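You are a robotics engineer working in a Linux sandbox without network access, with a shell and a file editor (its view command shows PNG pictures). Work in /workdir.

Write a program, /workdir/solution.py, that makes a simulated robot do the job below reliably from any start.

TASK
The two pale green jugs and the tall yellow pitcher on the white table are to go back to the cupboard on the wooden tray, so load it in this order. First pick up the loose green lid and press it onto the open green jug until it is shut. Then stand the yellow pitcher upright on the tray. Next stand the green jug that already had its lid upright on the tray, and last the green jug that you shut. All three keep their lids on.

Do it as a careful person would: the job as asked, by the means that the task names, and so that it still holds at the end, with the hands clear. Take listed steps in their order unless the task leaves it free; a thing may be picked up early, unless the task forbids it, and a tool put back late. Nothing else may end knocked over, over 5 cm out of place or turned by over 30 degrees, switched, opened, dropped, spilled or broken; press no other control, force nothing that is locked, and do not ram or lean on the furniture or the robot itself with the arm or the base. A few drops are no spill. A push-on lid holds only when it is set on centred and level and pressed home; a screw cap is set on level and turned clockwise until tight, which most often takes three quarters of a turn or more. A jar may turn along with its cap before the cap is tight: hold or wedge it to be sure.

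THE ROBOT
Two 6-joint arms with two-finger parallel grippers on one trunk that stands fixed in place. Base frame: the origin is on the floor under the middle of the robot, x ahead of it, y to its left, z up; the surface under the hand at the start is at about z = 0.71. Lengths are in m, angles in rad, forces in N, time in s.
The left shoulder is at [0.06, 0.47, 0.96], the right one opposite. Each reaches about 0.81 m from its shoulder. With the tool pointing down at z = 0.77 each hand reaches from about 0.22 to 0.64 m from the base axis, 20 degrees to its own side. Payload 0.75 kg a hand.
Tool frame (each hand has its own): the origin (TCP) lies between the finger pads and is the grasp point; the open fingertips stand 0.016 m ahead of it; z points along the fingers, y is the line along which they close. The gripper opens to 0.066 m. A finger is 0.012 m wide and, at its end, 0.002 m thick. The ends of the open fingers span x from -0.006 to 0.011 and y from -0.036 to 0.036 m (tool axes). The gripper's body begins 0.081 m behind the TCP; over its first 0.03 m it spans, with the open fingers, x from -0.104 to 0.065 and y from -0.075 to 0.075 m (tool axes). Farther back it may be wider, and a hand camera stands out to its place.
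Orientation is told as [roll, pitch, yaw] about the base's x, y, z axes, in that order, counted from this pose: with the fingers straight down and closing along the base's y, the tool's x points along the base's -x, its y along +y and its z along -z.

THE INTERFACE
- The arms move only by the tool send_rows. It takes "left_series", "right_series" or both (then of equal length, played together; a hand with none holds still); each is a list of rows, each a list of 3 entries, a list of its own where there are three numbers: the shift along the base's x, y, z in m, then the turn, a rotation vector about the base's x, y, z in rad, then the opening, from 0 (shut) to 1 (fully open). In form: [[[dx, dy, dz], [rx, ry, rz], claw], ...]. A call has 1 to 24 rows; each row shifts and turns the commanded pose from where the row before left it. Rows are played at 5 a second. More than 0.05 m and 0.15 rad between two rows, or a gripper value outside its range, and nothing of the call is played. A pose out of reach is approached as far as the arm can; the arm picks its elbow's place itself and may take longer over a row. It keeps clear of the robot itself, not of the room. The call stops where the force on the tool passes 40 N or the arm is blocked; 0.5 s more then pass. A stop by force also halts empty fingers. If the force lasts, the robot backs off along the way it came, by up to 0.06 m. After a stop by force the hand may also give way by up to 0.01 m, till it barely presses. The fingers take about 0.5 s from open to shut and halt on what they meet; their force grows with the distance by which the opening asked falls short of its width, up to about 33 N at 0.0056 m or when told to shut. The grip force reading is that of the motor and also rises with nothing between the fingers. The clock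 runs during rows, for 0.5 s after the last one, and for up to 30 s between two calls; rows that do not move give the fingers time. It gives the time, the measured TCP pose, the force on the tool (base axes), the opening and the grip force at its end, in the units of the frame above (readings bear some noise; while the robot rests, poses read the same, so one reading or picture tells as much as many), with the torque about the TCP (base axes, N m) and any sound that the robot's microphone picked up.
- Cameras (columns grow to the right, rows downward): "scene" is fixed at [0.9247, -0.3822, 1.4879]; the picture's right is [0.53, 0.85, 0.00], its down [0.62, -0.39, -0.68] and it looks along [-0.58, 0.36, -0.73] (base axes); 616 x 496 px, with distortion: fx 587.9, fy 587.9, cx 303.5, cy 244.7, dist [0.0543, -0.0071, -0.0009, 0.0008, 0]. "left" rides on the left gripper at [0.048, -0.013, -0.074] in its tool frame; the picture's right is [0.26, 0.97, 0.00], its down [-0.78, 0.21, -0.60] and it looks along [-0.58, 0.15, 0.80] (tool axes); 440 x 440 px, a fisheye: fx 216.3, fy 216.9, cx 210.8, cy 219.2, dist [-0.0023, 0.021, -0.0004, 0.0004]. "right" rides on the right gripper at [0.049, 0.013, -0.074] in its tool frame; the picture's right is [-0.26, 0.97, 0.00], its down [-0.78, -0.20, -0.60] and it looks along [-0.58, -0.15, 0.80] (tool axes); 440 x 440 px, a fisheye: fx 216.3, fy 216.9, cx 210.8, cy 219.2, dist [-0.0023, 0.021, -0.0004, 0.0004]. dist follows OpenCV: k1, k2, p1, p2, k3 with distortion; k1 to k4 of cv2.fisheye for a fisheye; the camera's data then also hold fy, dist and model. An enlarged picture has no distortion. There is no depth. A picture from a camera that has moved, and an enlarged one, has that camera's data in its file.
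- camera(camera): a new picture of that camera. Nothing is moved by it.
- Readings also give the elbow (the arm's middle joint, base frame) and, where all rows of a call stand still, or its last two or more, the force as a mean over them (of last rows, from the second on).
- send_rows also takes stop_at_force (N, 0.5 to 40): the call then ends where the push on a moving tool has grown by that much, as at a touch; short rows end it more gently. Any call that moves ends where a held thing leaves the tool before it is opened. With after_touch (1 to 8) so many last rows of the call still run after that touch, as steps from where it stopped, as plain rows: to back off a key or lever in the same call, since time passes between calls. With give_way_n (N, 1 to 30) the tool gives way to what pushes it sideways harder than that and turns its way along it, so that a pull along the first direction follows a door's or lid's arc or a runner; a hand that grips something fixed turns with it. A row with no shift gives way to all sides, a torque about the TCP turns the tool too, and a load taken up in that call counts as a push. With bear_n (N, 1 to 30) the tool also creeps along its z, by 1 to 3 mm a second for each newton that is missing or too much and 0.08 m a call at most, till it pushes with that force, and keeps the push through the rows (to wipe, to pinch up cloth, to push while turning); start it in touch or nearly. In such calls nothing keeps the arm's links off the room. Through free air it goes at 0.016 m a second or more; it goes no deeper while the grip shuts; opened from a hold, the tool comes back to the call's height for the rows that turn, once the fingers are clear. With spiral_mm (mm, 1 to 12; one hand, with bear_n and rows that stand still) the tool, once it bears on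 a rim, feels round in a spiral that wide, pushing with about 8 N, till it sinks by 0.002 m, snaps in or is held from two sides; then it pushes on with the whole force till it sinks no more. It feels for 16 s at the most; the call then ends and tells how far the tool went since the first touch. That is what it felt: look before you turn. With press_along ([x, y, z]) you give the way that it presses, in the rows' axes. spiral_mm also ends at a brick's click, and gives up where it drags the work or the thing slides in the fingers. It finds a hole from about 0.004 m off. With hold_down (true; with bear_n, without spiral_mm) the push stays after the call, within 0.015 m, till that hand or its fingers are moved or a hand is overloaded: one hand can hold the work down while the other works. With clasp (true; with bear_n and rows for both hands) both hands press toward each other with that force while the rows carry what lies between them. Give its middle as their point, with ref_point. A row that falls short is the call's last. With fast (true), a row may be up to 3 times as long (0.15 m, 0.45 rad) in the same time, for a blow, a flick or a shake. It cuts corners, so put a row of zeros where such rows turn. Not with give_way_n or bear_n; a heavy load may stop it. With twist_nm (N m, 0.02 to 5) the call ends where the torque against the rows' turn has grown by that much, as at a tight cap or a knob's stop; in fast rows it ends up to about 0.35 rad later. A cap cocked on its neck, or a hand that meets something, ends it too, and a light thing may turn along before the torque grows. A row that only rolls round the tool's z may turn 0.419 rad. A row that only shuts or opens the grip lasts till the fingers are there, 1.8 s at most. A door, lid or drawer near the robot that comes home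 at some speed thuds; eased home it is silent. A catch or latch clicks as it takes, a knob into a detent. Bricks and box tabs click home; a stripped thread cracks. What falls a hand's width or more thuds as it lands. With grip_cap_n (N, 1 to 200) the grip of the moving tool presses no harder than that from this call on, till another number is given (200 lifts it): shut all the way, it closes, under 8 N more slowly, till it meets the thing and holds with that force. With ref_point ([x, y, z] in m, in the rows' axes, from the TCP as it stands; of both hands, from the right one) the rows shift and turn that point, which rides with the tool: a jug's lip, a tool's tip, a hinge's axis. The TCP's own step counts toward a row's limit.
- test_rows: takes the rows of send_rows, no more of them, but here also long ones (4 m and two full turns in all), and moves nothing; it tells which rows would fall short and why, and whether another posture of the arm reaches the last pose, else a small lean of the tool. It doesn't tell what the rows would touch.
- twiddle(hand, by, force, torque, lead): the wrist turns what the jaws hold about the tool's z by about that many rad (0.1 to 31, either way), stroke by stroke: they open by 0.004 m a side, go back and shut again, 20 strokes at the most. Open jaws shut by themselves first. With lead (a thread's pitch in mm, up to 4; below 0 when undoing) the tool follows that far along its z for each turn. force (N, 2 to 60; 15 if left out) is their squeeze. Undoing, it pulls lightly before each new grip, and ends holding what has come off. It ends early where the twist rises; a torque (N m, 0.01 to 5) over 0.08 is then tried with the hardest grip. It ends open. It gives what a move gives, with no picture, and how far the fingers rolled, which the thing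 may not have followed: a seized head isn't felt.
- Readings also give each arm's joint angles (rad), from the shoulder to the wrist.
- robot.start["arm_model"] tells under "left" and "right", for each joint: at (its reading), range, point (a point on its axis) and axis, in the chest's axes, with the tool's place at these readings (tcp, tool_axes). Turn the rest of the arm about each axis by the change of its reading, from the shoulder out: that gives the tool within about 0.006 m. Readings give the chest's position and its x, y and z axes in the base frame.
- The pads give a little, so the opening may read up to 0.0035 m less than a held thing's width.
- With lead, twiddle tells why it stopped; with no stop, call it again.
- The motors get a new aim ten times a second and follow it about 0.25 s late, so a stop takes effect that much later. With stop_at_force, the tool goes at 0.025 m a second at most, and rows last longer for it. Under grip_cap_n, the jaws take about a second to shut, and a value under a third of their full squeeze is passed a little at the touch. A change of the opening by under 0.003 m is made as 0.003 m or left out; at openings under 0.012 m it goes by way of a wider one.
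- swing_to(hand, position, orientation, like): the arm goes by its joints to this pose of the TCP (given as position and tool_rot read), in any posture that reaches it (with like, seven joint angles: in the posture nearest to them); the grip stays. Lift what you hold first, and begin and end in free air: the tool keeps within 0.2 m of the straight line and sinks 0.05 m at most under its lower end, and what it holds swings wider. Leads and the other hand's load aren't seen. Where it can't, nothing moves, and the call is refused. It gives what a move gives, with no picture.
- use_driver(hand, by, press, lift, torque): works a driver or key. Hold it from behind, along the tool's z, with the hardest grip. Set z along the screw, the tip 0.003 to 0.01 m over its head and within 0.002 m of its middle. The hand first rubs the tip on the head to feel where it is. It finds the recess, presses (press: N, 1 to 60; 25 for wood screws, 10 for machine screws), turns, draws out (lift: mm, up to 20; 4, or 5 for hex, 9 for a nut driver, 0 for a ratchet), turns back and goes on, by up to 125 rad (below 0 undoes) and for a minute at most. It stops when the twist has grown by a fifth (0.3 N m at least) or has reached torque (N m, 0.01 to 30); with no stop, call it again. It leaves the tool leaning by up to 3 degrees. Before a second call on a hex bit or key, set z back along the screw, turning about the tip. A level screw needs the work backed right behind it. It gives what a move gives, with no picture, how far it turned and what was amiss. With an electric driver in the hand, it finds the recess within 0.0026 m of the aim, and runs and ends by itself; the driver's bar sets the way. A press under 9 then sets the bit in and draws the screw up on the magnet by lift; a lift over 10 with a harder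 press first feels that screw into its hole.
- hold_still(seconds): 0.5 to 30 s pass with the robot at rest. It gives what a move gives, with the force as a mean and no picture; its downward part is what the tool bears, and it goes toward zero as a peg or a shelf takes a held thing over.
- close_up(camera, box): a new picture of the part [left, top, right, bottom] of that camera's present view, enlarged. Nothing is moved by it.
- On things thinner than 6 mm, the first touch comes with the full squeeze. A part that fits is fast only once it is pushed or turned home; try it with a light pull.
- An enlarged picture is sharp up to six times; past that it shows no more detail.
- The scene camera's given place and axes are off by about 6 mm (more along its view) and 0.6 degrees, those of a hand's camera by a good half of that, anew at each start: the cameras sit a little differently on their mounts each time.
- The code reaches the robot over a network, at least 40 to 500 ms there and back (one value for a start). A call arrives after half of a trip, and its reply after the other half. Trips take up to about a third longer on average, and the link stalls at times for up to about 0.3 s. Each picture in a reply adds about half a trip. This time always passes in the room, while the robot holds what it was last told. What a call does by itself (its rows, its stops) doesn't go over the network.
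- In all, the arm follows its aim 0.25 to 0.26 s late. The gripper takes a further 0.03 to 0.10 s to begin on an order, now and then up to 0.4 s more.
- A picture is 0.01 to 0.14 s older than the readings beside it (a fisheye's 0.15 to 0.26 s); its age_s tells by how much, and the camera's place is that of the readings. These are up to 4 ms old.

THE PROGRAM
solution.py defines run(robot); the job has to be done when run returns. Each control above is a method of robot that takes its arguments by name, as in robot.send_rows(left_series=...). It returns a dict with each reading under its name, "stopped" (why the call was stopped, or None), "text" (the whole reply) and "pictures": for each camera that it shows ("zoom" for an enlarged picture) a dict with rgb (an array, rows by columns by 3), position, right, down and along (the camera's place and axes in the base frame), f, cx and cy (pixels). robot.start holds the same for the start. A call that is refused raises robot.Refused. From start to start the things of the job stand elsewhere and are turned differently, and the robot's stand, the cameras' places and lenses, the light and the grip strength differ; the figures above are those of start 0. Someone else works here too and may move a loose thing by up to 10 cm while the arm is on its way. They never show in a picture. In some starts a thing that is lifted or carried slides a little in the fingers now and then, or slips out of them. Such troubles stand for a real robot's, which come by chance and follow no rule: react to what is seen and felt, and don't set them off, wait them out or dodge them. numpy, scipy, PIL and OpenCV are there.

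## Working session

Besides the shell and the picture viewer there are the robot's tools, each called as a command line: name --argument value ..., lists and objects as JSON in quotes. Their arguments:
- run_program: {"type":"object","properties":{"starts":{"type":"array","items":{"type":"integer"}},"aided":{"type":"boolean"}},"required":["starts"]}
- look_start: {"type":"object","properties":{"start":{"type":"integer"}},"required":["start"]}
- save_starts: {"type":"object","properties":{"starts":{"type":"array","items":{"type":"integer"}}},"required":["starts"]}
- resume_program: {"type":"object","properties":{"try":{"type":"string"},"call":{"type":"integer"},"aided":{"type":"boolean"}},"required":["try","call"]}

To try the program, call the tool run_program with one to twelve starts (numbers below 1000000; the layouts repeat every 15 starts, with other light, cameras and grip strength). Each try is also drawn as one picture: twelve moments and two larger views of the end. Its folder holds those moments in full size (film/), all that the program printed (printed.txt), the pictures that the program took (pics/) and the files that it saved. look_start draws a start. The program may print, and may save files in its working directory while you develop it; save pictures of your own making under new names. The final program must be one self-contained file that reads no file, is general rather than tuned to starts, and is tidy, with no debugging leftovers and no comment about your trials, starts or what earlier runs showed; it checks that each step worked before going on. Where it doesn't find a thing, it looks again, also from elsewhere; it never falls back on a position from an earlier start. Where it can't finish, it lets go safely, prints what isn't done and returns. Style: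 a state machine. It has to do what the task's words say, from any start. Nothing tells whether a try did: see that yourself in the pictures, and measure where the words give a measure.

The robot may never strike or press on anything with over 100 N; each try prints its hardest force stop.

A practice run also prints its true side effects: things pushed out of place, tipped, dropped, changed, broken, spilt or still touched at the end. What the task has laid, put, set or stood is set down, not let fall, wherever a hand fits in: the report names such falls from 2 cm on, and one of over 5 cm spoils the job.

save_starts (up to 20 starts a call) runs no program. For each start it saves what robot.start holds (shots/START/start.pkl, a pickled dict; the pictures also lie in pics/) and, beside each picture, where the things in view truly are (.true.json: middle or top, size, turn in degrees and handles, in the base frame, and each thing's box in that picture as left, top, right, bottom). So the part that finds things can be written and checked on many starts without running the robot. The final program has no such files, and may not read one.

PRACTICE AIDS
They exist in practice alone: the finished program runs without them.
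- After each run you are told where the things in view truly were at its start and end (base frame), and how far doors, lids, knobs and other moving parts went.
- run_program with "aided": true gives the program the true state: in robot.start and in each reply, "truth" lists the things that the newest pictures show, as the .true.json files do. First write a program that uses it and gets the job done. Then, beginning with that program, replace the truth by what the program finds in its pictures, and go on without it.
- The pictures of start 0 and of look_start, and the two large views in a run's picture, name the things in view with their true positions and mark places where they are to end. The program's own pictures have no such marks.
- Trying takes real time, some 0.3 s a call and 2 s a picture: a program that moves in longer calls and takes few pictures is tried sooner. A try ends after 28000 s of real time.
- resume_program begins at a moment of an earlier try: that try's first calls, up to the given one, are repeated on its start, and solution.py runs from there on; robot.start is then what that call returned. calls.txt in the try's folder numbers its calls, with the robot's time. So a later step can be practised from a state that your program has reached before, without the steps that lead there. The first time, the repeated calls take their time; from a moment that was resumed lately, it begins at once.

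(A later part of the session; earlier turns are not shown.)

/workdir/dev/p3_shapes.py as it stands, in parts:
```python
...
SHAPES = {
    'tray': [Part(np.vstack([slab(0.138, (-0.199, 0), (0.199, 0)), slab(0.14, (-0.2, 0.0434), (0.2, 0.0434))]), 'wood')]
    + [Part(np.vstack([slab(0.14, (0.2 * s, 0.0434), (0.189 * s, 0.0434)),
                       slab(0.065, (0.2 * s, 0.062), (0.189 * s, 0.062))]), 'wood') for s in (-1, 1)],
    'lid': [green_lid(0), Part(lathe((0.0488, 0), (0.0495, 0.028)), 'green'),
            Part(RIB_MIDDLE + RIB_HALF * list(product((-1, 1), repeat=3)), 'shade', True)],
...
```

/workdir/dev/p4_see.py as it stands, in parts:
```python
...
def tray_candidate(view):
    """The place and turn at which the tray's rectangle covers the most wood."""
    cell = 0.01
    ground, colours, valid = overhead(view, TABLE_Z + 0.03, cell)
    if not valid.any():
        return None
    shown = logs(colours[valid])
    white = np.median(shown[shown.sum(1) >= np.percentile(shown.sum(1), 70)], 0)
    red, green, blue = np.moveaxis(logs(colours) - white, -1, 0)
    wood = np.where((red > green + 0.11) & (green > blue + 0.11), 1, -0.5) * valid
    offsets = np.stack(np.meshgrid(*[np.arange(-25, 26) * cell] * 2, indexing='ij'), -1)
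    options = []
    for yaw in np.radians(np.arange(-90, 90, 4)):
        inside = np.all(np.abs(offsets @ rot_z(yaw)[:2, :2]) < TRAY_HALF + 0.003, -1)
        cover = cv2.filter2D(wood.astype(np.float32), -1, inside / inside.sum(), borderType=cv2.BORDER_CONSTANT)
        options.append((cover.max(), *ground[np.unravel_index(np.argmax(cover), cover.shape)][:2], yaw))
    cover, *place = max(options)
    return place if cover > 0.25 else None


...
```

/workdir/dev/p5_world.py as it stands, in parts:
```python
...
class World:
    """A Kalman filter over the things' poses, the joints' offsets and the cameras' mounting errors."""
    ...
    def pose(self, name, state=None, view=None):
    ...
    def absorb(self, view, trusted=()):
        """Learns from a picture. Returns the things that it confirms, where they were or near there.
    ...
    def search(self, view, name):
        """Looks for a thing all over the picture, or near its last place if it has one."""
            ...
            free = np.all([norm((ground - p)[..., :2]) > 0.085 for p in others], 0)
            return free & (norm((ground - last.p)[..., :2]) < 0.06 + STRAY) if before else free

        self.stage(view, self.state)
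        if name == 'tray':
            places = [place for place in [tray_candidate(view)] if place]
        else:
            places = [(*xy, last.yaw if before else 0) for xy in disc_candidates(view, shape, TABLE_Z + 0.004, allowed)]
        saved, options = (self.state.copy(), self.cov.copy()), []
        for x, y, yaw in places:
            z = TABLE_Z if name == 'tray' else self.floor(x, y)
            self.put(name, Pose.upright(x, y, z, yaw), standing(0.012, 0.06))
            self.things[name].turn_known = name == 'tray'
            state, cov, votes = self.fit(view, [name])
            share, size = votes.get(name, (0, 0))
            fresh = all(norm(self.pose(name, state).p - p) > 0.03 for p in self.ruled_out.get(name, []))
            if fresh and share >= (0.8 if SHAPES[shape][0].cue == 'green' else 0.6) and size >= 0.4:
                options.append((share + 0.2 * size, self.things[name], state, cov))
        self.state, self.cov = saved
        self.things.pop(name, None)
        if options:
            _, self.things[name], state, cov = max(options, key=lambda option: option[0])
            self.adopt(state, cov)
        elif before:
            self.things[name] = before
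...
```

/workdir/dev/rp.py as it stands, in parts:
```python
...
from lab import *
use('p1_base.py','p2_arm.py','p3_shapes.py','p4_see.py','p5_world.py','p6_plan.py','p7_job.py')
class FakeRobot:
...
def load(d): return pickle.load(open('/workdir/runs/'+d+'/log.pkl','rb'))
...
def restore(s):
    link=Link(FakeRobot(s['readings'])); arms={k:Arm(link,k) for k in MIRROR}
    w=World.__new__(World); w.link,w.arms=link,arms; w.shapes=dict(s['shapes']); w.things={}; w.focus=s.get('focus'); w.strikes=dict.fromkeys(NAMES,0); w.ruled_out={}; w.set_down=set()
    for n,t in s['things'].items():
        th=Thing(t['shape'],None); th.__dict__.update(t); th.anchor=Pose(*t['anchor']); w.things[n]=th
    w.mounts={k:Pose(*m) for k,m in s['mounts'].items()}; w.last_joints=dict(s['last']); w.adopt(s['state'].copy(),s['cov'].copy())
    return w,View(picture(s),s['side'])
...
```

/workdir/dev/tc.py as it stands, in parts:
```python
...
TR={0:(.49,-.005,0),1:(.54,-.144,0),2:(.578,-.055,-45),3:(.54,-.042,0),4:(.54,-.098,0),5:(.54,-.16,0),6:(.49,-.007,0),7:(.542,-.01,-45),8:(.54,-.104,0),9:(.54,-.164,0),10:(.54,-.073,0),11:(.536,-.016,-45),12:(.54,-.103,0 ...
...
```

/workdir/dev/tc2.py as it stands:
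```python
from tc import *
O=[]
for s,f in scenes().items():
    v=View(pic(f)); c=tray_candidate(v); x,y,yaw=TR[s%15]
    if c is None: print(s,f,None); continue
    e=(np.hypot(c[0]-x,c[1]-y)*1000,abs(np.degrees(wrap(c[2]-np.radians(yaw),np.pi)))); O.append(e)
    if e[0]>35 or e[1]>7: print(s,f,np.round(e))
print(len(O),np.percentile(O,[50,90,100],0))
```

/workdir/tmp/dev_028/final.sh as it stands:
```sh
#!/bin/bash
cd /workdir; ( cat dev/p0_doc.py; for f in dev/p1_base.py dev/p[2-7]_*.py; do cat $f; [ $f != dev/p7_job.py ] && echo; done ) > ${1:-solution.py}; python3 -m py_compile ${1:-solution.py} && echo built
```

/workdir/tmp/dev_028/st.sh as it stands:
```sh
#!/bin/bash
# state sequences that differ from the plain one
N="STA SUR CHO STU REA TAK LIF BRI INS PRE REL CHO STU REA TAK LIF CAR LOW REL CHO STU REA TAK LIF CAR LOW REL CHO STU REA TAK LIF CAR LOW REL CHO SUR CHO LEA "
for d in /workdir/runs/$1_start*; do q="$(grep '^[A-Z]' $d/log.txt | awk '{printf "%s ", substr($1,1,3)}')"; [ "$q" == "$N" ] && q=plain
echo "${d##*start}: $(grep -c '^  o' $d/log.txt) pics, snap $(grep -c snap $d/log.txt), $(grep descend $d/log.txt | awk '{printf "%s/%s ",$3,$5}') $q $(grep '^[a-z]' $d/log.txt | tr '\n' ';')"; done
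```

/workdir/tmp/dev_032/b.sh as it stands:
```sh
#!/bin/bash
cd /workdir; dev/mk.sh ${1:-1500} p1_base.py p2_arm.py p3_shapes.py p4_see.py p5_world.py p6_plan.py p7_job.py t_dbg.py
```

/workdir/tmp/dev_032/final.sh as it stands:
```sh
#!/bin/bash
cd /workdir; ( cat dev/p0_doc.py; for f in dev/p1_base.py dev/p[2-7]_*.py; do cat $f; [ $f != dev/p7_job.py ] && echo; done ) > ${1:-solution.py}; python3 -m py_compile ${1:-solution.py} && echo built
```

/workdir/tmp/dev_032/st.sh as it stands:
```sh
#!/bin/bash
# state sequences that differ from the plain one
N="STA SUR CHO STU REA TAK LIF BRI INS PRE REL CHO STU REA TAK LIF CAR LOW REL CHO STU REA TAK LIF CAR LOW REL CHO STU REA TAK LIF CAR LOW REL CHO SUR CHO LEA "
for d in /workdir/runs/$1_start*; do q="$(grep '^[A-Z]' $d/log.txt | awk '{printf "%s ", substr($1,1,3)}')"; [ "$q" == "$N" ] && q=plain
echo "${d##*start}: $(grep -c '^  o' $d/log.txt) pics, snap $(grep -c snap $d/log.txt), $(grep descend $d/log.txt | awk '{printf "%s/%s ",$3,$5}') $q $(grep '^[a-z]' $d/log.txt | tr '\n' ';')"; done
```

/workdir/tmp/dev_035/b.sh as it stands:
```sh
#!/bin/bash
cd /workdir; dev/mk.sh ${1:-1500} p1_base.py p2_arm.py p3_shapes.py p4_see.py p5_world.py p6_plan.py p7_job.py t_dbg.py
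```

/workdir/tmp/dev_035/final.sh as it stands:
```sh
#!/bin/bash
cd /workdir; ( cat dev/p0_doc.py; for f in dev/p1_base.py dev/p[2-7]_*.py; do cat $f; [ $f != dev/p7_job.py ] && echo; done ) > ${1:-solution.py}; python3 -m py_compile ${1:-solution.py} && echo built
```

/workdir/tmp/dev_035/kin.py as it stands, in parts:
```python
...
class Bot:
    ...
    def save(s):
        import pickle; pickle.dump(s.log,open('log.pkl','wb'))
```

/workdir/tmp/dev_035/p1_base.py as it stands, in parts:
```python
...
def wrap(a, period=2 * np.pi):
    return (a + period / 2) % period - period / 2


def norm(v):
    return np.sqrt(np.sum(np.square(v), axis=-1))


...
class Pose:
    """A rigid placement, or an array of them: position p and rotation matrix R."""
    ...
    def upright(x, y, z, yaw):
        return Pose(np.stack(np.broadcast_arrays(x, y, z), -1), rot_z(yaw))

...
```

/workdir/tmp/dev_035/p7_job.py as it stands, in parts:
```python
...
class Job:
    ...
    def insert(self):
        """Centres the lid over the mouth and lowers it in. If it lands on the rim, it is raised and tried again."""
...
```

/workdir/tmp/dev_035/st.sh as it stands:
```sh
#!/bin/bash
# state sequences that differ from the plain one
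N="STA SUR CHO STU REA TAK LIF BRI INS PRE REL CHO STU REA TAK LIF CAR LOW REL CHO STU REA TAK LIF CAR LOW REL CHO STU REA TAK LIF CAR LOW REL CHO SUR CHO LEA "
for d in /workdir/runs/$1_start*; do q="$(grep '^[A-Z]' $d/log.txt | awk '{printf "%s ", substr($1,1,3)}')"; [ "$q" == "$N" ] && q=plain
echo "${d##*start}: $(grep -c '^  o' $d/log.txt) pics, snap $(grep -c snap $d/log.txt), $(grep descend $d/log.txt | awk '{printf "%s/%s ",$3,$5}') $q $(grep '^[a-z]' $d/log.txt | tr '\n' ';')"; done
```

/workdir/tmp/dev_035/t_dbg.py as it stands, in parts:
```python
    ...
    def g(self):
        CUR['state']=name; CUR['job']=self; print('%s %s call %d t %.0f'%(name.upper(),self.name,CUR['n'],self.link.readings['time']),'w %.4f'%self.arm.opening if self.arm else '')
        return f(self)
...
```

View /workdir/tmp/a.png

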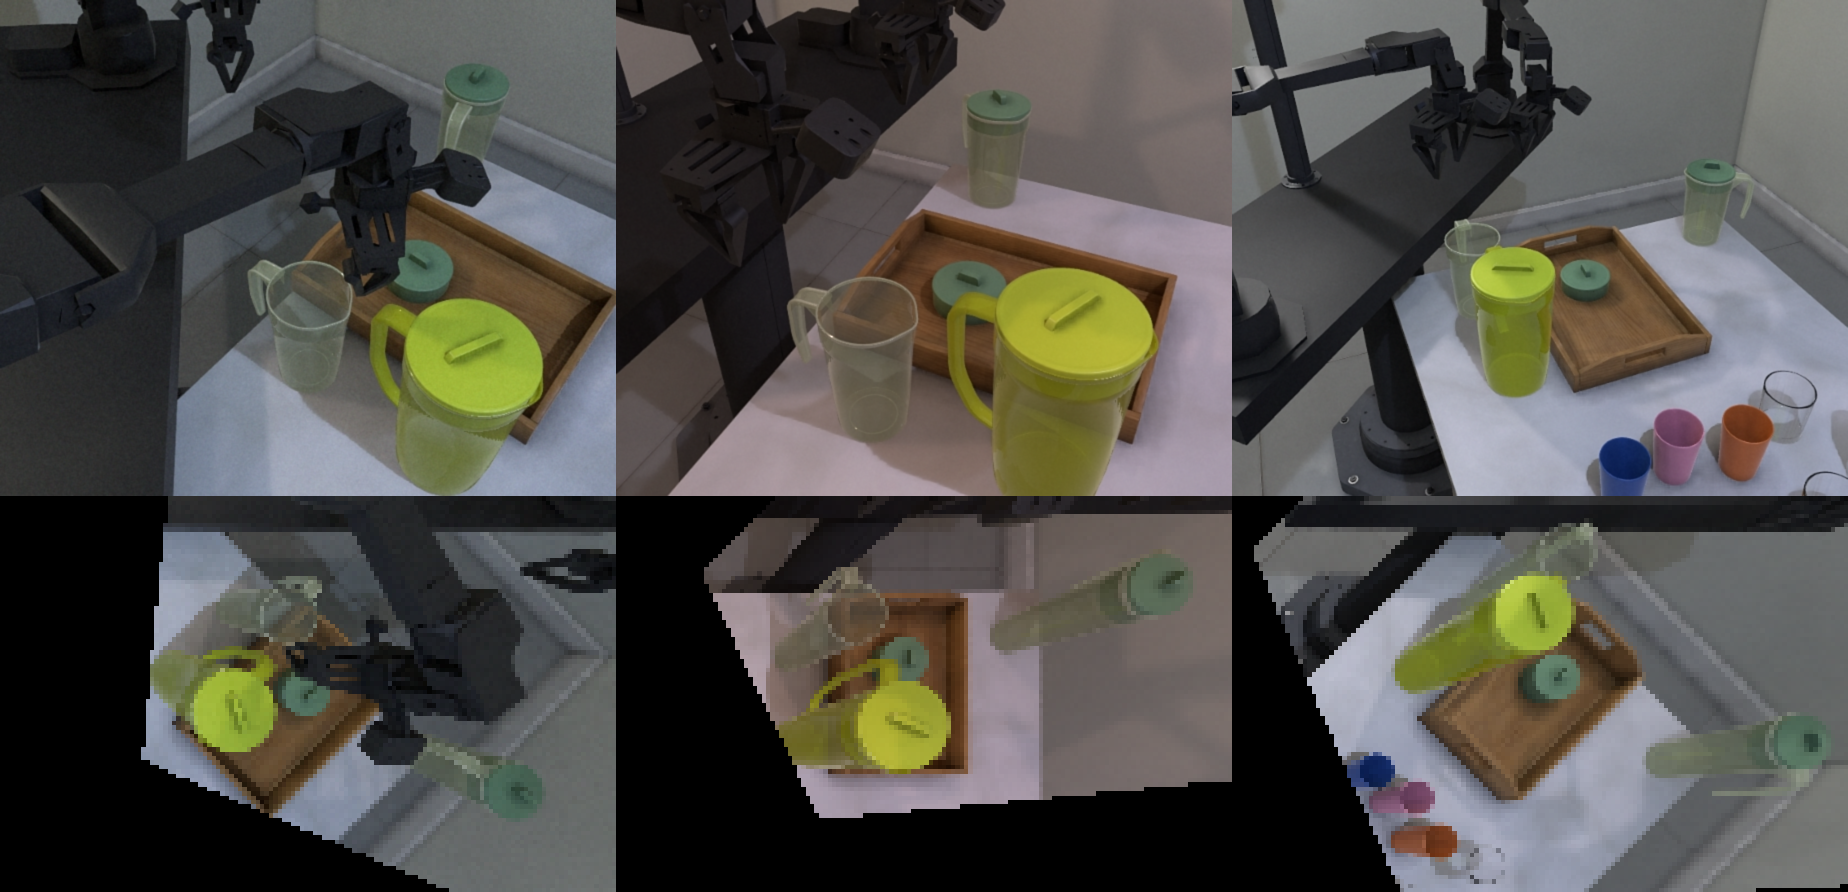

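```bash
cd /workdir; export OMP_NUM_THREADS=1; python3 - <<'E'
import sys; sys.path.insert(0,'dev'); from ed import sub
sub('p4_see.py',
("""    wood = np.where((red > green + 0.11) & (green > blue + 0.11), 1, -0.5) * valid
""","""    wood = np.where(green > blue + 0.11, red > green + 0.11, -0.4) * valid  # green and yellow things may hide it
"""))
E
cd dev; python3 tc2.py; cat > tc3.py <<'E'
# the first survey picture of every logged start, absorbed afresh; and the tray sought in hand pictures
from tc import *
done=set(); E=[]; H=[0,0,0]
for f in sorted(glob.glob('/workdir/runs/*/log.pkl'),reverse=True):
    d=f.split('/')[-2]; s=int(d.split('start')[1])
    if s in done or int(d[:3])<15: continue
    done.add(s); S,T=load(d); x,y,yaw=TR[s%15]
    w,v=restore(S[0]); w.search(v,'pitcher'); ok=w.search(v,'tray')
    if not ok: print(d,'not found'); continue
    p=w.pose('tray'); e=(np.hypot(p.p[0]-x,p.p[1]-y)*1000,abs(np.degrees(wrap(p.yaw-np.radians(yaw),np.pi)))); E.append(e)
    if e[0]>30 or e[1]>3: print(d,np.round(e))
    for q in [q for q in S[:14] if q['side']][:2]:
        w,v=restore(q); w.things.pop('tray',None); H[0]+=1
        if w.search(v,'tray'):
            p=w.pose('tray'); bad=np.hypot(p.p[0]-x,p.p[1]-y)>0.04 or abs(wrap(p.yaw-np.radians(yaw),np.pi))>0.1; H[1+int(bad)]+=1
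            if bad: print(d,'hand wrong',p.p,np.degrees(p.yaw))
print(len(E),np.percentile(E,[50,90,100],0),H)
E
time python3 tc3.py
```

```text
12 /workdir/shots/12/pics/000_scene.png [39.  2.]
148 [[12.5064  2.    ]
 [24.5108  2.    ]
 [38.5876  6.    ]]
037_start5012 hand wrong [ 0.6157 -0.0808  0.71  ] -43.66048447668419
037_start5008 [31.  1.]
037_start5007 [36.  0.]
037_start5007 hand wrong [ 0.3666 -0.1204  0.71  ] -1.2068603981533026
037_start5006 hand wrong [ 0.5707 -0.0394  0.71  ] -42.23934410928982
037_start5004 hand wrong [ 0.3903 -0.1561  0.71  ] 0.660058222848717
037_start5002 hand wrong [0.4993 0.0072 0.71  ] -53.06986183242071
037_start193847 hand wrong [ 0.6111 -0.0789  0.71  ] -44.217441049258404
030_start3001 hand wrong [ 0.3779 -0.1398  0.71  ] 0.03243287473495305
030_start3000 [30.  1.]
025_start3009 hand wrong [ 0.3858 -0.1643  0.71  ] -0.6277661472795903
025_start3008 hand wrong [ 0.3683 -0.0972  0.71  ] -1.6838296256952785
024_start3005 hand wrong [ 0.3873 -0.1296  0.71  ] -2.5596080192049606
023_start95236 [30.  1.]
023_start84127 [30.  0.]
023_start762806 hand wrong [ 0.5772 -0.0378  0.71  ] -42.207955298047416
023_start328460 hand wrong [ 0.3854 -0.129   0.71  ] 0.2380839552398321
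023_start217554 hand wrong [ 0.4327 -0.1595  0.71  ] 2.3582206267766597
021_start4006 [35.  0.]
021_start4006 hand wrong [ 0.4242 -0.1406  0.71  ] -0.100743074869467
019_start2006 [50.  0.]
019_start2002 hand wrong [ 0.5835 -0.0232  0.71  ] -40.89072324760022
018_start105 hand wrong [ 0.4825 -0.0178  0.71  ] -6.408796420589048
018_start102 hand wrong [ 0.3651 -0.1173  0.71  ] 3.2189666117845195
016_start9 hand wrong [ 0.4109 -0.1748  0.71  ] -1.4747275293729905
016_start5 hand wrong [ 0.376  -0.1315  0.71  ] -4.706784285222262
016_start10 hand wrong [ 0.48   -0.0742  0.71  ] -0.31185633062743057
93 [[13.2334  0.3068]
 [27.3998  0.9203]
 [49.719   1.4635]] [186, 143, 20]
real	1m11.205s
user	1m7.075s
sys	0m3.782s
```

```bash
cd /workdir/dev; export OMP_NUM_THREADS=1; cat > tc4.py <<'E'
from tc import *
done=set(); O=[]; last={}
_fit=World.fit
def fit(s,v,n):
    r=_fit(s,v,n); last['v']=r[2]; return r
World.fit=fit
for f in sorted(glob.glob('/workdir/runs/*/log.pkl'),reverse=True):
    d=f.split('/')[-2]; s=int(d.split('start')[1])
    if s in done or int(d[:3])<15: continue
    done.add(s); S,T=load(d); x,y,yaw=TR[s%15]
    for k,q in [(0,S[0])]+[(k,q) for k,q in enumerate(S[:14]) if q['side']][:2]+[(k,q) for k,q in enumerate(S[:8]) if not q['side'] and k][1:3]:
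        w,v=restore(q); ref=None
        if k==0: w.search(v,'pitcher')
        elif 'tray' in w.things: ref=w.pose('tray').p
        w.things.pop('tray',None)
        if w.search(v,'tray'):
            p=w.pose('tray'); vo=last['v']['tray']
            if k==0: w,v=restore(q); w.absorb(v); w2,_=restore(S[min(12,len(S)-1)]); p=w.pose('tray'); e=norm((p.p-w.pose('lid').p)[:2]-(np.array([x,y])-Pose.upright(x,y,0,np.radians(yaw))(np.array([-0.06,0,0]))[:2])) if 'lid' in w.things else -1
            else: e=norm(p.p-ref) if ref is not None else -1
            O.append((s,k,0 if k==0 else 1 if q['side'] else 2,e*1000,*vo))
O=np.array(O); np.save('/workdir/tmp/tc4.npy',O)
for kind in range(3):
    o=O[(O[:,2]==kind)&(O[:,3]>=0)]; g=o[o[:,3]<15]; b=o[o[:,3]>=15]
    print(kind,len(g),'share',np.round(np.percentile(g[:,4],[0,5,25,50]),2),'size',np.round(np.percentile(g[:,5],[0,5,25,50]),2)); print(np.round(b[np.argsort(-b[:,4])],2)[:,[0,1,3,4,5]].tolist())
E
time python3 tc4.py
```

```text
0 93 share [0.62 0.74 0.78 0.84] size [0.66 0.76 0.83 0.85]
[]
1 87 share [0.66 0.75 0.85 0.91] size [0.4  0.5  0.61 0.65]
[[439177.0, 7.0, 21.71, 0.99, 0.51], [4005.0, 6.0, 38.52, 0.95, 0.56], [5006.0, 7.0, 36.62, 0.92, 0.61], [870015.0, 6.0, 22.25, 0.92, 0.62], [3032.0, 7.0, 38.98, 0.92, 0.64], [106841.0, 6.0, 30.9, 0.91, 0.58], [34515.0, 6.0, 21.69, 0.91, 0.6], [4007.0, 6.0, 25.41, 0.91, 0.62], [45617.0, 8.0, 38.25, 0.9, 0.63], [3015.0, 7.0, 26.51, 0.9, 0.58], [3002.0, 11.0, 18.54, 0.9, 0.61], [2.0, 7.0, 23.27, 0.9, 0.63], [2006.0, 9.0, 15.83, 0.9, 0.78], [3004.0, 6.0, 46.31, 0.9, 0.55], [107.0, 8.0, 18.31, 0.9, 0.61], [762806.0, 7.0, 40.47, 0.89, 0.63], [4002.0, 6.0, 36.95, 0.89, 0.65], [3010.0, 6.0, 16.81, 0.89, 0.67], [193847.0, 7.0, 42.67, 0.89, 0.61], [5005.0, 7.0, 22.64, 0.89, 0.66],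 [95236.0, 7.0, 15.09, 0.89, 0.63], [11.0, 7.0, 21.95, 0.89, 0.5], [540982.0, 6.0, 27.21, 0.88, 0.61], [2010.0, 6.0, 26.61, 0.88, 0.59], [3.0, 6.0, 25.25, 0.88, 0.57], [3026.0, 7.0, 40.29, 0.88, 0.59], [107.0, 10.0, 23.12, 0.88, 0.59], [73408.0, 6.0, 26.11, 0.88, 0.58], [5002.0, 10.0, 26.96, 0.88, 0.77], [3017.0, 10.0, 22.17, 0.87, 0.61], [51003.0, 7.0, 28.25, 0.87, 0.57], [3003.0, 7.0, 29.55, 0.87, 0.58], [5012.0, 7.0, 42.14, 0.87, 0.6], [8.0, 6.0, 18.2, 0.86, 0.69], [2003.0, 7.0, 18.37, 0.86, 0.68], [62719.0, 6.0, 42.11, 0.86, 0.58], [84127.0, 6.0, 40.76, 0.85, 0.77], [7.0, 7.0, 32.3, 0.85, 0.56], [1.0, 10.0, 17.17, 0.84, 0.41], [3022.0, 7.0, 20.07, 0.84, 0.8], [328460.0, 6.0, 155.88, 0.84, 0.4], [4.0, 6.0, 29.29, 0.84, 0.58], [5008.0, 7.0, 32.34, 0.83, 0.67], [4006.0, 7.0, 154.51, 0.83, 0.4], [2007.0, 7.0, 25.96, 0.83, 0.72], [3005.0, 6.0, 152.12, 0.82, 0.42], [5010.0, 7.0, 15.58, 0.82, 0.7], [2008.0, 6.0, 43.3, 0.82, 0.76], [981228.0, 6.0, 27.13, 0.81, 0.57], [2006.0, 7.0, 26.29, 0.8, 0.5], [3009.0, 8.0, 147.72, 0.8, 0.42], [9.0, 8.0, 134.14, 0.8, 0.44], [10.0, 9.0, 61.31, 0.8, 0.4], [217554.0, 6.0, 119.07, 0.79, 0.45], [12.0, 8.0, 39.73, 0.79, 0.79], [5.0, 6.0, 146.12, 0.79, 0.42], [103.0, 7.0, 30.59, 0.79, 0.75], [5004.0, 7.0, 139.58, 0.79, 0.45], [4003.0, 7.0, 16.55, 0.78, 0.74], [5007.0, 7.0, 206.54, 0.78, 0.49], [12366.0, 6.0, 25.13, 0.77, 0.8], [102.0, 6.0, 171.47, 0.76, 0.42], [23498.0, 6.0, 24.79, 0.76, 0.68], [3006.0, 6.0, 38.16, 0.75, 0.79], [95236.0, 6.0, 15.07, 0.75, 0.69], [3012.0, 6.0, 27.66, 0.74, 0.67], [3001.0, 8.0, 169.75, 0.74, 0.42], [4004.0, 6.0, 18.87, 0.73, 0.77], [3008.0, 6.0, 182.34, 0.73, 0.44], [5009.0, 8.0, 25.06, 0.71, 0.74], [2002.0, 7.0, 42.71, 0.7, 0.44], [3011.0, 10.0, 24.94, 0.65, 0.64], [104.0, 7.0, 29.28, 0.62, 0.73], [5002.0, 8.0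, 49.26, 0.6, 0.53]]
2 150 share [0.63 0.75 0.83 0.89] size [0.43 0.46 0.6  0.72]
[[422233.0, 3.0, 106.18, 0.66, 0.47]]
real	6m21.657s
user	6m15.484s
sys	0m4.256s
```

```bash
cd /workdir; export OMP_NUM_THREADS=1; python3 - <<'E'
import sys; sys.path.insert(0,'dev'); from ed import sub
sub('p5_world.py',
("""        saved, options = (self.state.copy(), self.cov.copy()), []
""","""        least_share, least_size = {'wood': (0.6, 0.55), 'green': (0.8, 0.4)}.get(SHAPES[shape][0].cue, (0.6, 0.4))
        saved, options = (self.state.copy(), self.cov.copy()), []
"""),
("if fresh and share >= (0.8 if SHAPES[shape][0].cue == 'green' else 0.6) and size >= 0.4:","if fresh and share >= least_share and size >= least_size:"))
E
for f in dev/p[0-7]_*.py; do diff -u tmp/dev_035/$(basename $f) $f; done; awk 'length>120{print FILENAME": "FNR}' dev/p[0-7]_*.py; dev/b.sh
```

```text
--- tmp/dev_035/p3_shapes.py	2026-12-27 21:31:47.769299627 +0000
+++ dev/p3_shapes.py	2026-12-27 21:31:47.793569105 +0000
@@ -32,6 +32,7 @@
 TRAY_FLOOR = 0.009
 LID_SEAT = 0.147
 JUG_RIM = 0.1726
+RIB_MIDDLE, RIB_HALF = 0.045 * UP, np.array([0.017, 0.005, 0.007])
 JUG = [Part(lathe((0.0388, 0), (0.0401, 0.008), (0.050, 0.165)), 'tint')] + handle(
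     'tint', (0.0104, (0.05, 0.169), (0.05, 0.154)), (0.0104, (0.0804, 0.169), (0.075, 0.154)),
     (0.0104, (0.097, 0.1535), (0.0872, 0.150)), (0.0104, (0.0972, 0.105), (0.0914, 0.105)),
@@ -41,7 +42,7 @@
     + [Part(np.vstack([slab(0.14, (0.2 * s, 0.0434), (0.189 * s, 0.0434)),
                        slab(0.065, (0.2 * s, 0.062), (0.189 * s, 0.062))]), 'wood') for s in (-1, 1)],
     'lid': [green_lid(0), Part(lathe((0.0488, 0), (0.0495, 0.028)), 'green'),
-            Part(slab(0.005, (-0.017, 0.038), (-0.017, 0.052), (0.017, 0.052), (0.017, 0.038)), 'shade', True)],
+            Part(RIB_MIDDLE + RIB_HALF * list(product((-1, 1), repeat=3)), 'shade', True)],
     'open jug': [Part(lathe((0.0522, JUG_RIM)), 'rim')] + JUG,
     'shut jug': [green_lid(LID_SEAT)] + JUG,
     'pitcher': [Part(lathe((0.0687, 0.232), (0.0687, 0.238), (0.066, 0.2417)), 'yellow'),
--- tmp/dev_035/p4_see.py	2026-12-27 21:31:47.769345817 +0000
+++ dev/p4_see.py	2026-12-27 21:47:27.336368468 +0000
@@ -229,7 +229,12 @@
     """The place and turn at which the tray's rectangle covers the most wood."""
     cell = 0.01
     ground, colours, valid = overhead(view, TABLE_Z + 0.03, cell)
-    wood = np.where((cue_value(logs(colours), 'wood') > 1.3) & (colours[..., 1] > colours[..., 2]), 1, -0.3) * valid
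+    if not valid.any():
+        return None
+    shown = logs(colours[valid])
+    white = np.median(shown[shown.sum(1) >= np.percentile(shown.sum(1), 70)], 0)
+    red, green, blue = np.moveaxis(logs(colours) - white, -1, 0)
+    wood = np.where(green > blue + 0.11, red > green + 0.11, -0.4) * valid  # green and yellow things may hide it
     offsets = np.stack(np.meshgrid(*[np.arange(-25, 26) * cell] * 2, indexing='ij'), -1)
     options = []
     for yaw in np.radians(np.arange(-90, 90, 4)):
@@ -240,8 +245,8 @@
     return place if cover > 0.25 else None
 
 
-def turn_scores(view, scene, name, yaws):
-    """For each yaw, the length of the handle's or rib's outline that lies on edges, less the length that does not."""
+def handle_scores(view, scene, name, yaws):
+    """For each yaw, the length of the handle's outline that lies on edges, less the length that does not."""
     parts, pose = scene[name]
     others = {n: entry for n, entry in scene.items() if n != name and norm(entry[1].p - pose.p) < 0.35}
     per_metre = view.focal[0] / norm(pose.p + [0, 0, 0.1] - view.camera.p)
@@ -253,3 +258,20 @@
             if outline.part.pointer and len(outline.points):
                 scores[i] += np.sum(edge_profiles(view, outline, turned, reach)[2].max(1) - 0.35) * 4 / per_metre
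     return scores
+
+
+def rib_scores(view, scene, name, yaws):
+    """For each yaw, the share of the shading on the middle of the lid that the faces of its rib account for."""
+    middle = scene[name][1].p + RIB_MIDDLE
+    eye, window = view.camera.p - middle, lathe((0.02, -0.008), (0.02, 0.008), count=24)
+    outline = outlines(view, {**scene, name: ([Part(window, 'shade')], Pose(middle))}, [name])[0]
+    if outline.hidden > 0.5 * len(outline.points):
+        return np.zeros(len(yaws))
+    rays = np.stack(grid(*[np.arange(-0.05, 0.05, 0.001)] * 2, 0), -1) - eye
+    rays = rays[((rays @ silhouette(window, eye)[1].T).min(1) > 0) & ~view.behind_robot(view.camera.p + rays)]
+    shade = cue_value(logs(view.colours(view.project(view.camera.p + rays))), 'shade')
+    shade -= shade.mean()
+    eye, rays = (eye @ rot_z(yaws))[:, None], rays @ rot_z(yaws) + 1e-12
+    enters, leaves = ((side * np.sign(rays) * RIB_HALF - eye) / rays for side in (-1, 1))
+    faces = np.where(enters.max(-1) < leaves.min(-1), enters.argmax(-1), 3)[:, None] == np.arange(4)[:, None]
+    return np.sum((faces @ shade) ** 2 / (faces.sum(-1) + 1), 1) / (shade @ shade + 1e-9)
--- tmp/dev_035/p5_world.py	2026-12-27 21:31:47.769434128 +0000
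+++ dev/p5_world.py	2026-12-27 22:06:31.510760334 +0000
@@ -240,6 +240,7 @@
             places = [place for place in [tray_candidate(view)] if place]
         else:
             places = [(*xy, last.yaw if before else 0) for xy in disc_candidates(view, shape, TABLE_Z + 0.004, allowed)]
+        least_share, least_size = {'wood': (0.6, 0.55), 'green': (0.8, 0.4)}.get(SHAPES[shape][0].cue, (0.6, 0.4))
         saved, options = (self.state.copy(), self.cov.copy()), []
         for x, y, yaw in places:
             z = TABLE_Z if name == 'tray' else self.floor(x, y)
@@ -248,7 +249,7 @@
             state, cov, votes = self.fit(view, [name])
             share, size = votes.get(name, (0, 0))
             fresh = all(norm(self.pose(name, state).p - p) > 0.03 for p in self.ruled_out.get(name, []))
-            if fresh and share >= (0.8 if SHAPES[shape][0].cue == 'green' else 0.6) and size >= 0.4:
+            if fresh and share >= least_share and size >= least_size:
                 options.append((share + 0.2 * size, self.things[name], state, cov))
         self.state, self.cov = saved
         self.things.pop(name, None)
@@ -262,17 +263,15 @@
     def find_turn(self, view, name):
         """Gathers votes for the direction of a handle or rib and settles on one that stands out."""
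         thing = self.things[name]
-        period = np.pi if name == 'lid' else 2 * np.pi
-        yaws = np.linspace(0, period, 36 if name == 'lid' else 90, endpoint=False)
+        scores, period, lead = (rib_scores, np.pi, 0.15) if name == 'lid' else (handle_scores, 2 * np.pi, 0.03)
+        yaws = np.linspace(0, period, 90, endpoint=False)
         scene = self.stage(view, self.state)
         pose = scene[name][1]
         scene[name] = SHAPES[thing.shape], pose
-        if name == 'lid' and view.focal[0] / norm(pose.p - view.camera.p) < 900:
-            return
-        thing.turn_votes = (0 if thing.turn_known else thing.turn_votes) + turn_scores(view, scene, name, yaws)
+        thing.turn_votes = (0 if thing.turn_known else thing.turn_votes) + scores(view, scene, name, yaws)
         best = np.argmax(thing.turn_votes)
         rival = thing.turn_votes[np.abs(wrap(yaws - yaws[best], period)) > 0.5].max()
-        if thing.turn_votes[best] > max(rival, 0) + (0.015 if name == 'lid' else 0.03):
+        if thing.turn_votes[best] > max(rival, 0) + lead:
             thing.anchor = Pose(thing.anchor.p, rot_z(wrap(yaws[best] - pose.yaw, period)) @ thing.anchor.R)
             thing.turn_known = True
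             self.loosen(name, standing(0, 0.06))
--- tmp/dev_035/p6_plan.py	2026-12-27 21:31:47.771154749 +0000
+++ dev/p6_plan.py	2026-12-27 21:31:47.795008436 +0000
@@ -111,7 +111,7 @@
         self.world = world
         self.random = np.random.default_rng(0)
         self.failed_grasps = set()
-        self.ribs = {'lid': 0.0, 'lidded jug': 0.0, 'open jug': 0.0, 'pitcher': 1.13}  # each rib's yaw on its thing
+        self.ribs = {'lid': 0.0, 'lidded jug': -0.15, 'open jug': 0.0, 'pitcher': 1.13}  # each rib's yaw on its thing
 
     def obstacles(self, side, skip=(), no_handle=None):
         solids = [placed_solids([BOARD, MAST, (*shoulder(OTHER[side])[:2], 0, 0, 0.25, 0.25, 0.85, 1.4),
built
```

run_program --starts '[271516,759316,422233,333347,6002,6007,6011,6017,6022,6026,6001,6005]' --aided true

```text
start 271516: the program ran to its end; ended at 458 s after 279 calls; force stops 0; side effects: none; picture: runs/038_start271516/film.png
truly, at the start (base frame, m): jug middle [0.431, -0.374, 0.797], turned -90.0 degrees; pitcher middle [0.639, -0.364, 0.826], turned -90.0 degrees; tray top [0.54, -0.144, 0.719], turned 0.0 degrees; jug middle [0.402, 0.113, 0.797], turned 146.0 degrees; jug lid middle [0.391, 0.097, 0.882], turned 146.0 degrees; jug lid middle [0.48, -0.144, 0.745], turned -90.0 degrees; pitcher lid middle [0.66, -0.364, 0.938], turned -90.0 degrees; wooden tray middle [0.54, -0.144, 0.741], turned 0.0 degrees
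truly, at the end (base frame, m): jug middle [0.406, -0.212, 0.806], turned -60.0 degrees; pitcher middle [0.64, -0.188, 0.835], turned -76.0 degrees; tray top [0.54, -0.144, 0.719], turned 0.0 degrees; jug middle [0.518, -0.064, 0.806], turned 168.0 degrees

start 759316: the program ran to its end; ended at 395 s after 252 calls; force stops 0; side effects: none; picture: runs/038_start759316/film.png
truly, at the start (base frame, m): jug middle [0.43, -0.374, 0.797], turned -90.0 degrees; pitcher middle [0.639, -0.364, 0.826], turned -90.0 degrees; tray top [0.54, -0.144, 0.719], turned 0.0 degrees; jug middle [0.402, 0.113, 0.797], turned 146.0 degrees; jug lid middle [0.391, 0.097, 0.882], turned 146.0 degrees; jug lid middle [0.48, -0.144, 0.745], turned -90.0 degrees; pitcher lid middle [0.66, -0.364, 0.938], turned -90.0 degrees; wooden tray middle [0.54, -0.144, 0.741], turned 0.0 degrees
truly, at the end (base frame, m): jug middle [0.401, -0.209, 0.806], turned -76.0 degrees; pitcher middle [0.639, -0.191, 0.835], turned -74.0 degrees; tray top [0.54, -0.144, 0.719], turned 0.0 degrees; jug middle [0.519, -0.063, 0.806], turned 168.0 degrees; jug lid middle [0.42, -0.204, 0.891], turned -61.0 degrees

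start 422233: the program ran to its end; ended at 369 s after 247 calls; force stops 0; side effects: none; picture: runs/038_start422233/film.png
truly, at the start (base frame, m): jug middle [0.431, -0.298, 0.797], turned -90.0 degrees; pitcher middle [0.639, -0.288, 0.826], turned -90.0 degrees; tray top [0.54, -0.068, 0.719], turned 0.0 degrees; jug middle [0.393, 0.232, 0.797], turned -127.0 degrees; jug lid middle [0.409, 0.22, 0.882], turned -127.0 degrees; jug lid middle [0.48, -0.068, 0.745], turned -90.0 degrees; pitcher lid middle [0.66, -0.288, 0.938], turned -90.0 degrees; wooden tray middle [0.54, -0.068, 0.741], turned 0.0 degrees
truly, at the end (base frame, m): jug middle [0.405, -0.132, 0.806], turned -75.0 degrees; pitcher middle [0.621, -0.114, 0.835], turned -76.0 degrees; tray top [0.54, -0.068, 0.719], turned 0.0 degrees; jug middle [0.506, -0.005, 0.806], turned -107.0 degrees

start 333347: the program ran to its end; ended at 399 s after 267 calls; force stops 0; side effects: none; picture: runs/038_start333347/film.png
truly, at the start (base frame, m): jug middle [0.338, -0.14, 0.797], turned -135.0 degrees; pitcher middle [0.493, -0.281, 0.826], turned -135.0 degrees; tray top [0.578, -0.055, 0.719], turned -45.0 degrees; jug middle [0.662, 0.242, 0.797], turned -34.0 degrees; pitcher lid middle [0.508, -0.296, 0.938], turned -135.0 degrees; jug lid middle [0.536, -0.013, 0.745], turned -135.0 degrees; wooden tray middle [0.578, -0.055, 0.741], turned -45.0 degrees
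truly, at the end (base frame, m): jug middle [0.443, 0.0, 0.806], turned -127.0 degrees; pitcher middle [0.605, -0.156, 0.835], turned -76.0 degrees; tray top [0.578, -0.055, 0.719], turned -45.0 degrees; jug middle [0.599, -0.013, 0.806], turned -34.0 degrees

start 6002: the program ran to its end; ended at 388 s after 247 calls; force stops 0; side effects: none; picture: runs/038_start6002/film.png
truly, at the start (base frame, m): jug middle [0.338, -0.14, 0.797], turned -135.0 degrees; pitcher middle [0.493, -0.281, 0.826], turned -135.0 degrees; tray top [0.578, -0.055, 0.719], turned -45.0 degrees; jug middle [0.662, 0.242, 0.797], turned -34.0 degrees; pitcher lid middle [0.508, -0.296, 0.938], turned -135.0 degrees; jug lid middle [0.536, -0.013, 0.745], turned -135.0 degrees; wooden tray middle [0.578, -0.055, 0.741], turned -45.0 degrees
truly, at the end (base frame, m): jug middle [0.441, 0.0, 0.806], turned -126.0 degrees; pitcher middle [0.6, -0.158, 0.835], turned -75.0 degrees; tray top [0.578, -0.055, 0.719], turned -45.0 degrees; jug middle [0.582, 0.003, 0.806], turned -33.0 degrees

start 6007: the program ran to its end; ended at 416 s after 261 calls; force stops 0; side effects: none; picture: runs/038_start6007/film.png
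truly, at the start (base frame, m): jug middle [0.302, -0.095, 0.797], turned -135.0 degrees; pitcher middle [0.456, -0.235, 0.826], turned -135.0 degrees; tray top [0.542, -0.01, 0.719], turned -45.0 degrees; jug middle [0.611, 0.333, 0.797], turned 129.0 degrees; pitcher lid middle [0.471, -0.25, 0.938], turned -135.0 degrees; jug lid middle [0.499, 0.033, 0.745], turned -135.0 degrees; wooden tray middle [0.542, -0.01, 0.741], turned -45.0 degrees; jug lid middle [0.596, 0.32, 0.882], turned 129.0 degrees
truly, at the end (base frame, m): jug middle [0.403, 0.046, 0.806], turned -126.0 degrees; pitcher middle [0.565, -0.102, 0.835], turned -102.0 degrees; tray top [0.542, -0.01, 0.719], turned -45.0 degrees; jug middle [0.581, 0.061, 0.806], turned 128.0 degrees

start 6011: the program ran to its end; ended at 407 s after 249 calls; force stops 0; side effects: none; picture: runs/038_start6011/film.png
truly, at the start (base frame, m): jug middle [0.296, -0.101, 0.797], turned -135.0 degrees; pitcher middle [0.45, -0.241, 0.826], turned -135.0 degrees; tray top [0.536, -0.015, 0.719], turned -45.0 degrees; jug middle [0.692, 0.332, 0.797], turned 111.0 degrees; pitcher lid middle [0.465, -0.256, 0.938], turned -135.0 degrees; jug lid middle [0.494, 0.027, 0.745], turned -135.0 degrees; wooden tray middle [0.536, -0.015, 0.741], turned -45.0 degrees; jug lid middle [0.674, 0.325, 0.882], turned 111.0 degrees
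truly, at the end (base frame, m): jug middle [0.394, 0.032, 0.806], turned -122.0 degrees; pitcher middle [0.56, -0.115, 0.835], turned -74.0 degrees; tray top [0.536, -0.015, 0.719], turned -45.0 degrees; jug middle [0.582, 0.035, 0.806], turned 66.0 degrees

start 6017: the program ran to its end; ended at 396 s after 256 calls; force stops 0; side effects: none; picture: runs/038_start6017/film.png
truly, at the start (base frame, m): jug middle [0.338, -0.14, 0.797], turned -135.0 degrees; pitcher middle [0.493, -0.281, 0.826], turned -135.0 degrees; tray top [0.578, -0.055, 0.719], turned -45.0 degrees; jug middle [0.661, 0.242, 0.797], turned -34.0 degrees; pitcher lid middle [0.508, -0.295, 0.938], turned -135.0 degrees; jug lid middle [0.536, -0.013, 0.745], turned -135.0 degrees; wooden tray middle [0.578, -0.055, 0.741], turned -45.0 degrees; jug lid middle [0.672, 0.258, 0.882], turned -34.0 degrees
truly, at the end (base frame, m): jug middle [0.439, -0.001, 0.806], turned -125.0 degrees; pitcher middle [0.602, -0.157, 0.835], turned -75.0 degrees; tray top [0.578, -0.055, 0.719], turned -45.0 degrees; jug middle [0.598, -0.011, 0.806], turned -34.0 degrees

start 6022: the program ran to its end; ended at 461 s after 257 calls; force stops 0; side effects: none; picture: runs/038_start6022/film.png
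truly, at the start (base frame, m): jug middle [0.302, -0.095, 0.797], turned -135.0 degrees; pitcher middle [0.456, -0.235, 0.826], turned -135.0 degrees; tray top [0.542, -0.01, 0.719], turned -45.0 degrees; jug middle [0.611, 0.333, 0.797], turned 129.0 degrees; pitcher lid middle [0.471, -0.25, 0.938], turned -135.0 degrees; jug lid middle [0.499, 0.033, 0.745], turned -135.0 degrees; jug lid middle [0.596, 0.32, 0.882], turned 129.0 degrees; wooden tray middle [0.542, -0.01, 0.741], turned -45.0 degrees
truly, at the end (base frame, m): jug middle [0.403, 0.043, 0.806], turned -122.0 degrees; pitcher middle [0.569, -0.115, 0.835], turned -76.0 degrees; tray top [0.542, -0.01, 0.719], turned -45.0 degrees; jug middle [0.583, 0.061, 0.806], turned 128.0 degrees

start 6026: the program ran to its end; ended at 341 s after 248 calls; force stops 0; side effects: none; picture: runs/038_start6026/film.png
truly, at the start (base frame, m): jug middle [0.296, -0.101, 0.797], turned -135.0 degrees; pitcher middle [0.45, -0.241, 0.826], turned -135.0 degrees; tray top [0.536, -0.015, 0.719], turned -45.0 degrees; jug middle [0.692, 0.332, 0.797], turned 111.0 degrees; pitcher lid middle [0.465, -0.256, 0.938], turned -135.0 degrees; jug lid middle [0.494, 0.027, 0.745], turned -135.0 degrees; wooden tray middle [0.536, -0.015, 0.741], turned -45.0 degrees; jug lid middle [0.674, 0.325, 0.882], turned 111.0 degrees
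truly, at the end (base frame, m): jug middle [0.394, 0.039, 0.806], turned -123.0 degrees; pitcher middle [0.56, -0.118, 0.835], turned -75.0 degrees; tray top [0.536, -0.015, 0.719], turned -45.0 degrees; jug middle [0.584, 0.034, 0.806], turned 69.0 degrees

start 6001: the program ran to its end; ended at 364 s after 252 calls; force stops 0; side effects: none; picture: runs/038_start6001/film.png
truly, at the start (base frame, m): jug middle [0.43, -0.374, 0.797], turned -90.0 degrees; pitcher middle [0.639, -0.364, 0.826], turned -90.0 degrees; jug middle [0.402, 0.113, 0.797], turned 146.0 degrees; jug lid middle [0.391, 0.097, 0.882], turned 146.0 degrees; jug lid middle [0.48, -0.144, 0.745], turned -90.0 degrees; pitcher lid middle [0.66, -0.364, 0.938], turned -90.0 degrees; wooden tray middle [0.54, -0.144, 0.741], turned 0.0 degrees
truly, at the end (base frame, m): jug middle [0.402, -0.206, 0.806], turned -74.0 degrees; pitcher middle [0.639, -0.191, 0.835], turned -75.0 degrees; tray top [0.54, -0.144, 0.719], turned 0.0 degrees; jug middle [0.521, -0.064, 0.806], turned 167.0 degrees

start 6005: the program ran to its end; ended at 410 s after 249 calls; force stops 0; side effects: none; picture: runs/038_start6005/film.png
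truly, at the start (base frame, m): jug middle [0.431, -0.39, 0.797], turned -90.0 degrees; pitcher middle [0.639, -0.38, 0.826], turned -90.0 degrees; tray top [0.54, -0.16, 0.719], turned 0.0 degrees; jug middle [0.422, 0.143, 0.797], turned 143.0 degrees; jug lid middle [0.41, 0.127, 0.882], turned 143.0 degrees; pitcher lid middle [0.66, -0.38, 0.938], turned -90.0 degrees; jug lid middle [0.48, -0.16, 0.745], turned -90.0 degrees; wooden tray middle [0.54, -0.16, 0.741], turned 0.0 degrees
truly, at the end (base frame, m): jug middle [0.404, -0.223, 0.806], turned -76.0 degrees; pitcher middle [0.624, -0.211, 0.835], turned -49.0 degrees; tray top [0.54, -0.16, 0.719], turned 0.0 degrees; jug middle [0.531, -0.084, 0.806], turned 136.0 degrees; jug lid middle [0.423, -0.219, 0.891], turned -61.0 degrees
```

```bash
cd /workdir; dev/st.sh 038; for d in runs/038_start*; do awk '/^SURVEY None/{f=1;next} /^[A-Z]/{f=0} f&&/^  o/{n++} END{printf "%d ",n}' $d/log.txt; done; echo; rm -rf tmp/dev_038; cp -r dev tmp/dev_038; dev/final.sh; cp solution.py tmp/final_039.py; awk 'length>120{print FNR}' solution.py; grep -n "open(\|pickle\|truth\|import os\|imwrite\|print(" solution.py; python3 - <<'E'
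import ast,re,collections
src=open('/workdir/solution.py').read(); t=ast.parse(src)
names=[n.name for n in ast.walk(t) if isinstance(n,(ast.FunctionDef,ast.ClassDef))]+[x.id for n in t.body if isinstance(n,ast.Assign) for tg in n.targets for x in ast.walk(tg) if isinstance(x,ast.Name)]
print('unused:',[n for n in set(names) if len(re.findall(r'\b%s\b'%n,src))<2 and not n.startswith('__')])
s=[121935,232996,344057,455118,566179,677240,788301,899362,910418,131484,242545,353606]; print([x%15 for x in s])
E
```

```text
271516: 114 pics, snap 1, 11.1/13.5 25.2/1.8 2.0/8.2 -2.4/18.3 2.4/7.9  plain 
333347: 108 pics, snap 1, 25.0/5.4 1.6/9.1 -0.2/10.0 3.1/10.7  plain 
422233: 105 pics, snap 1, 24.7/4.1 2.3/5.1 3.4/7.4 2.0/6.2  plain 
6001: 105 pics, snap 1, 25.6/1.2 2.4/5.0 -1.2/7.3 1.3/5.7  plain 
6002: 105 pics, snap 1, 25.9/-4.6 -0.6/8.4 1.0/7.7 3.4/8.1  plain 
6005: 105 pics, snap 1, 24.6/2.1 2.3/7.4 -0.5/9.2 2.7/7.2  plain 
6007: 105 pics, snap 1, 25.7/-5.0 0.1/7.1 -0.3/8.5 2.6/7.9  plain 
6011: 108 pics, snap 1, 26.6/-0.3 -1.7/8.1 1.2/6.5 -0.8/6.5  plain 
6017: 105 pics, snap 1, 25.0/3.9 1.4/6.2 0.2/9.4 2.2/6.1  plain 
6022: 105 pics, snap 1, 24.8/1.9 1.2/7.9 -0.3/9.8 3.9/5.7  plain 
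6026: 105 pics, snap 1, 25.7/7.2 0.6/6.5 1.7/6.1 0.5/5.0  plain 
759316: 105 pics, snap 1, 26.1/0.2 2.4/9.1 -2.3/6.5 2.2/7.4  plain 
6 9 6 6 6 6 6 9 6 6 6 6 
built
1355:                print(f'{state.value}: {setback}')
1359:            print('Not done:', STEPS[name])
unused: []
[0, 1, 2, 3, 4, 5, 6, 7, 8, 9, 10, 11]
```

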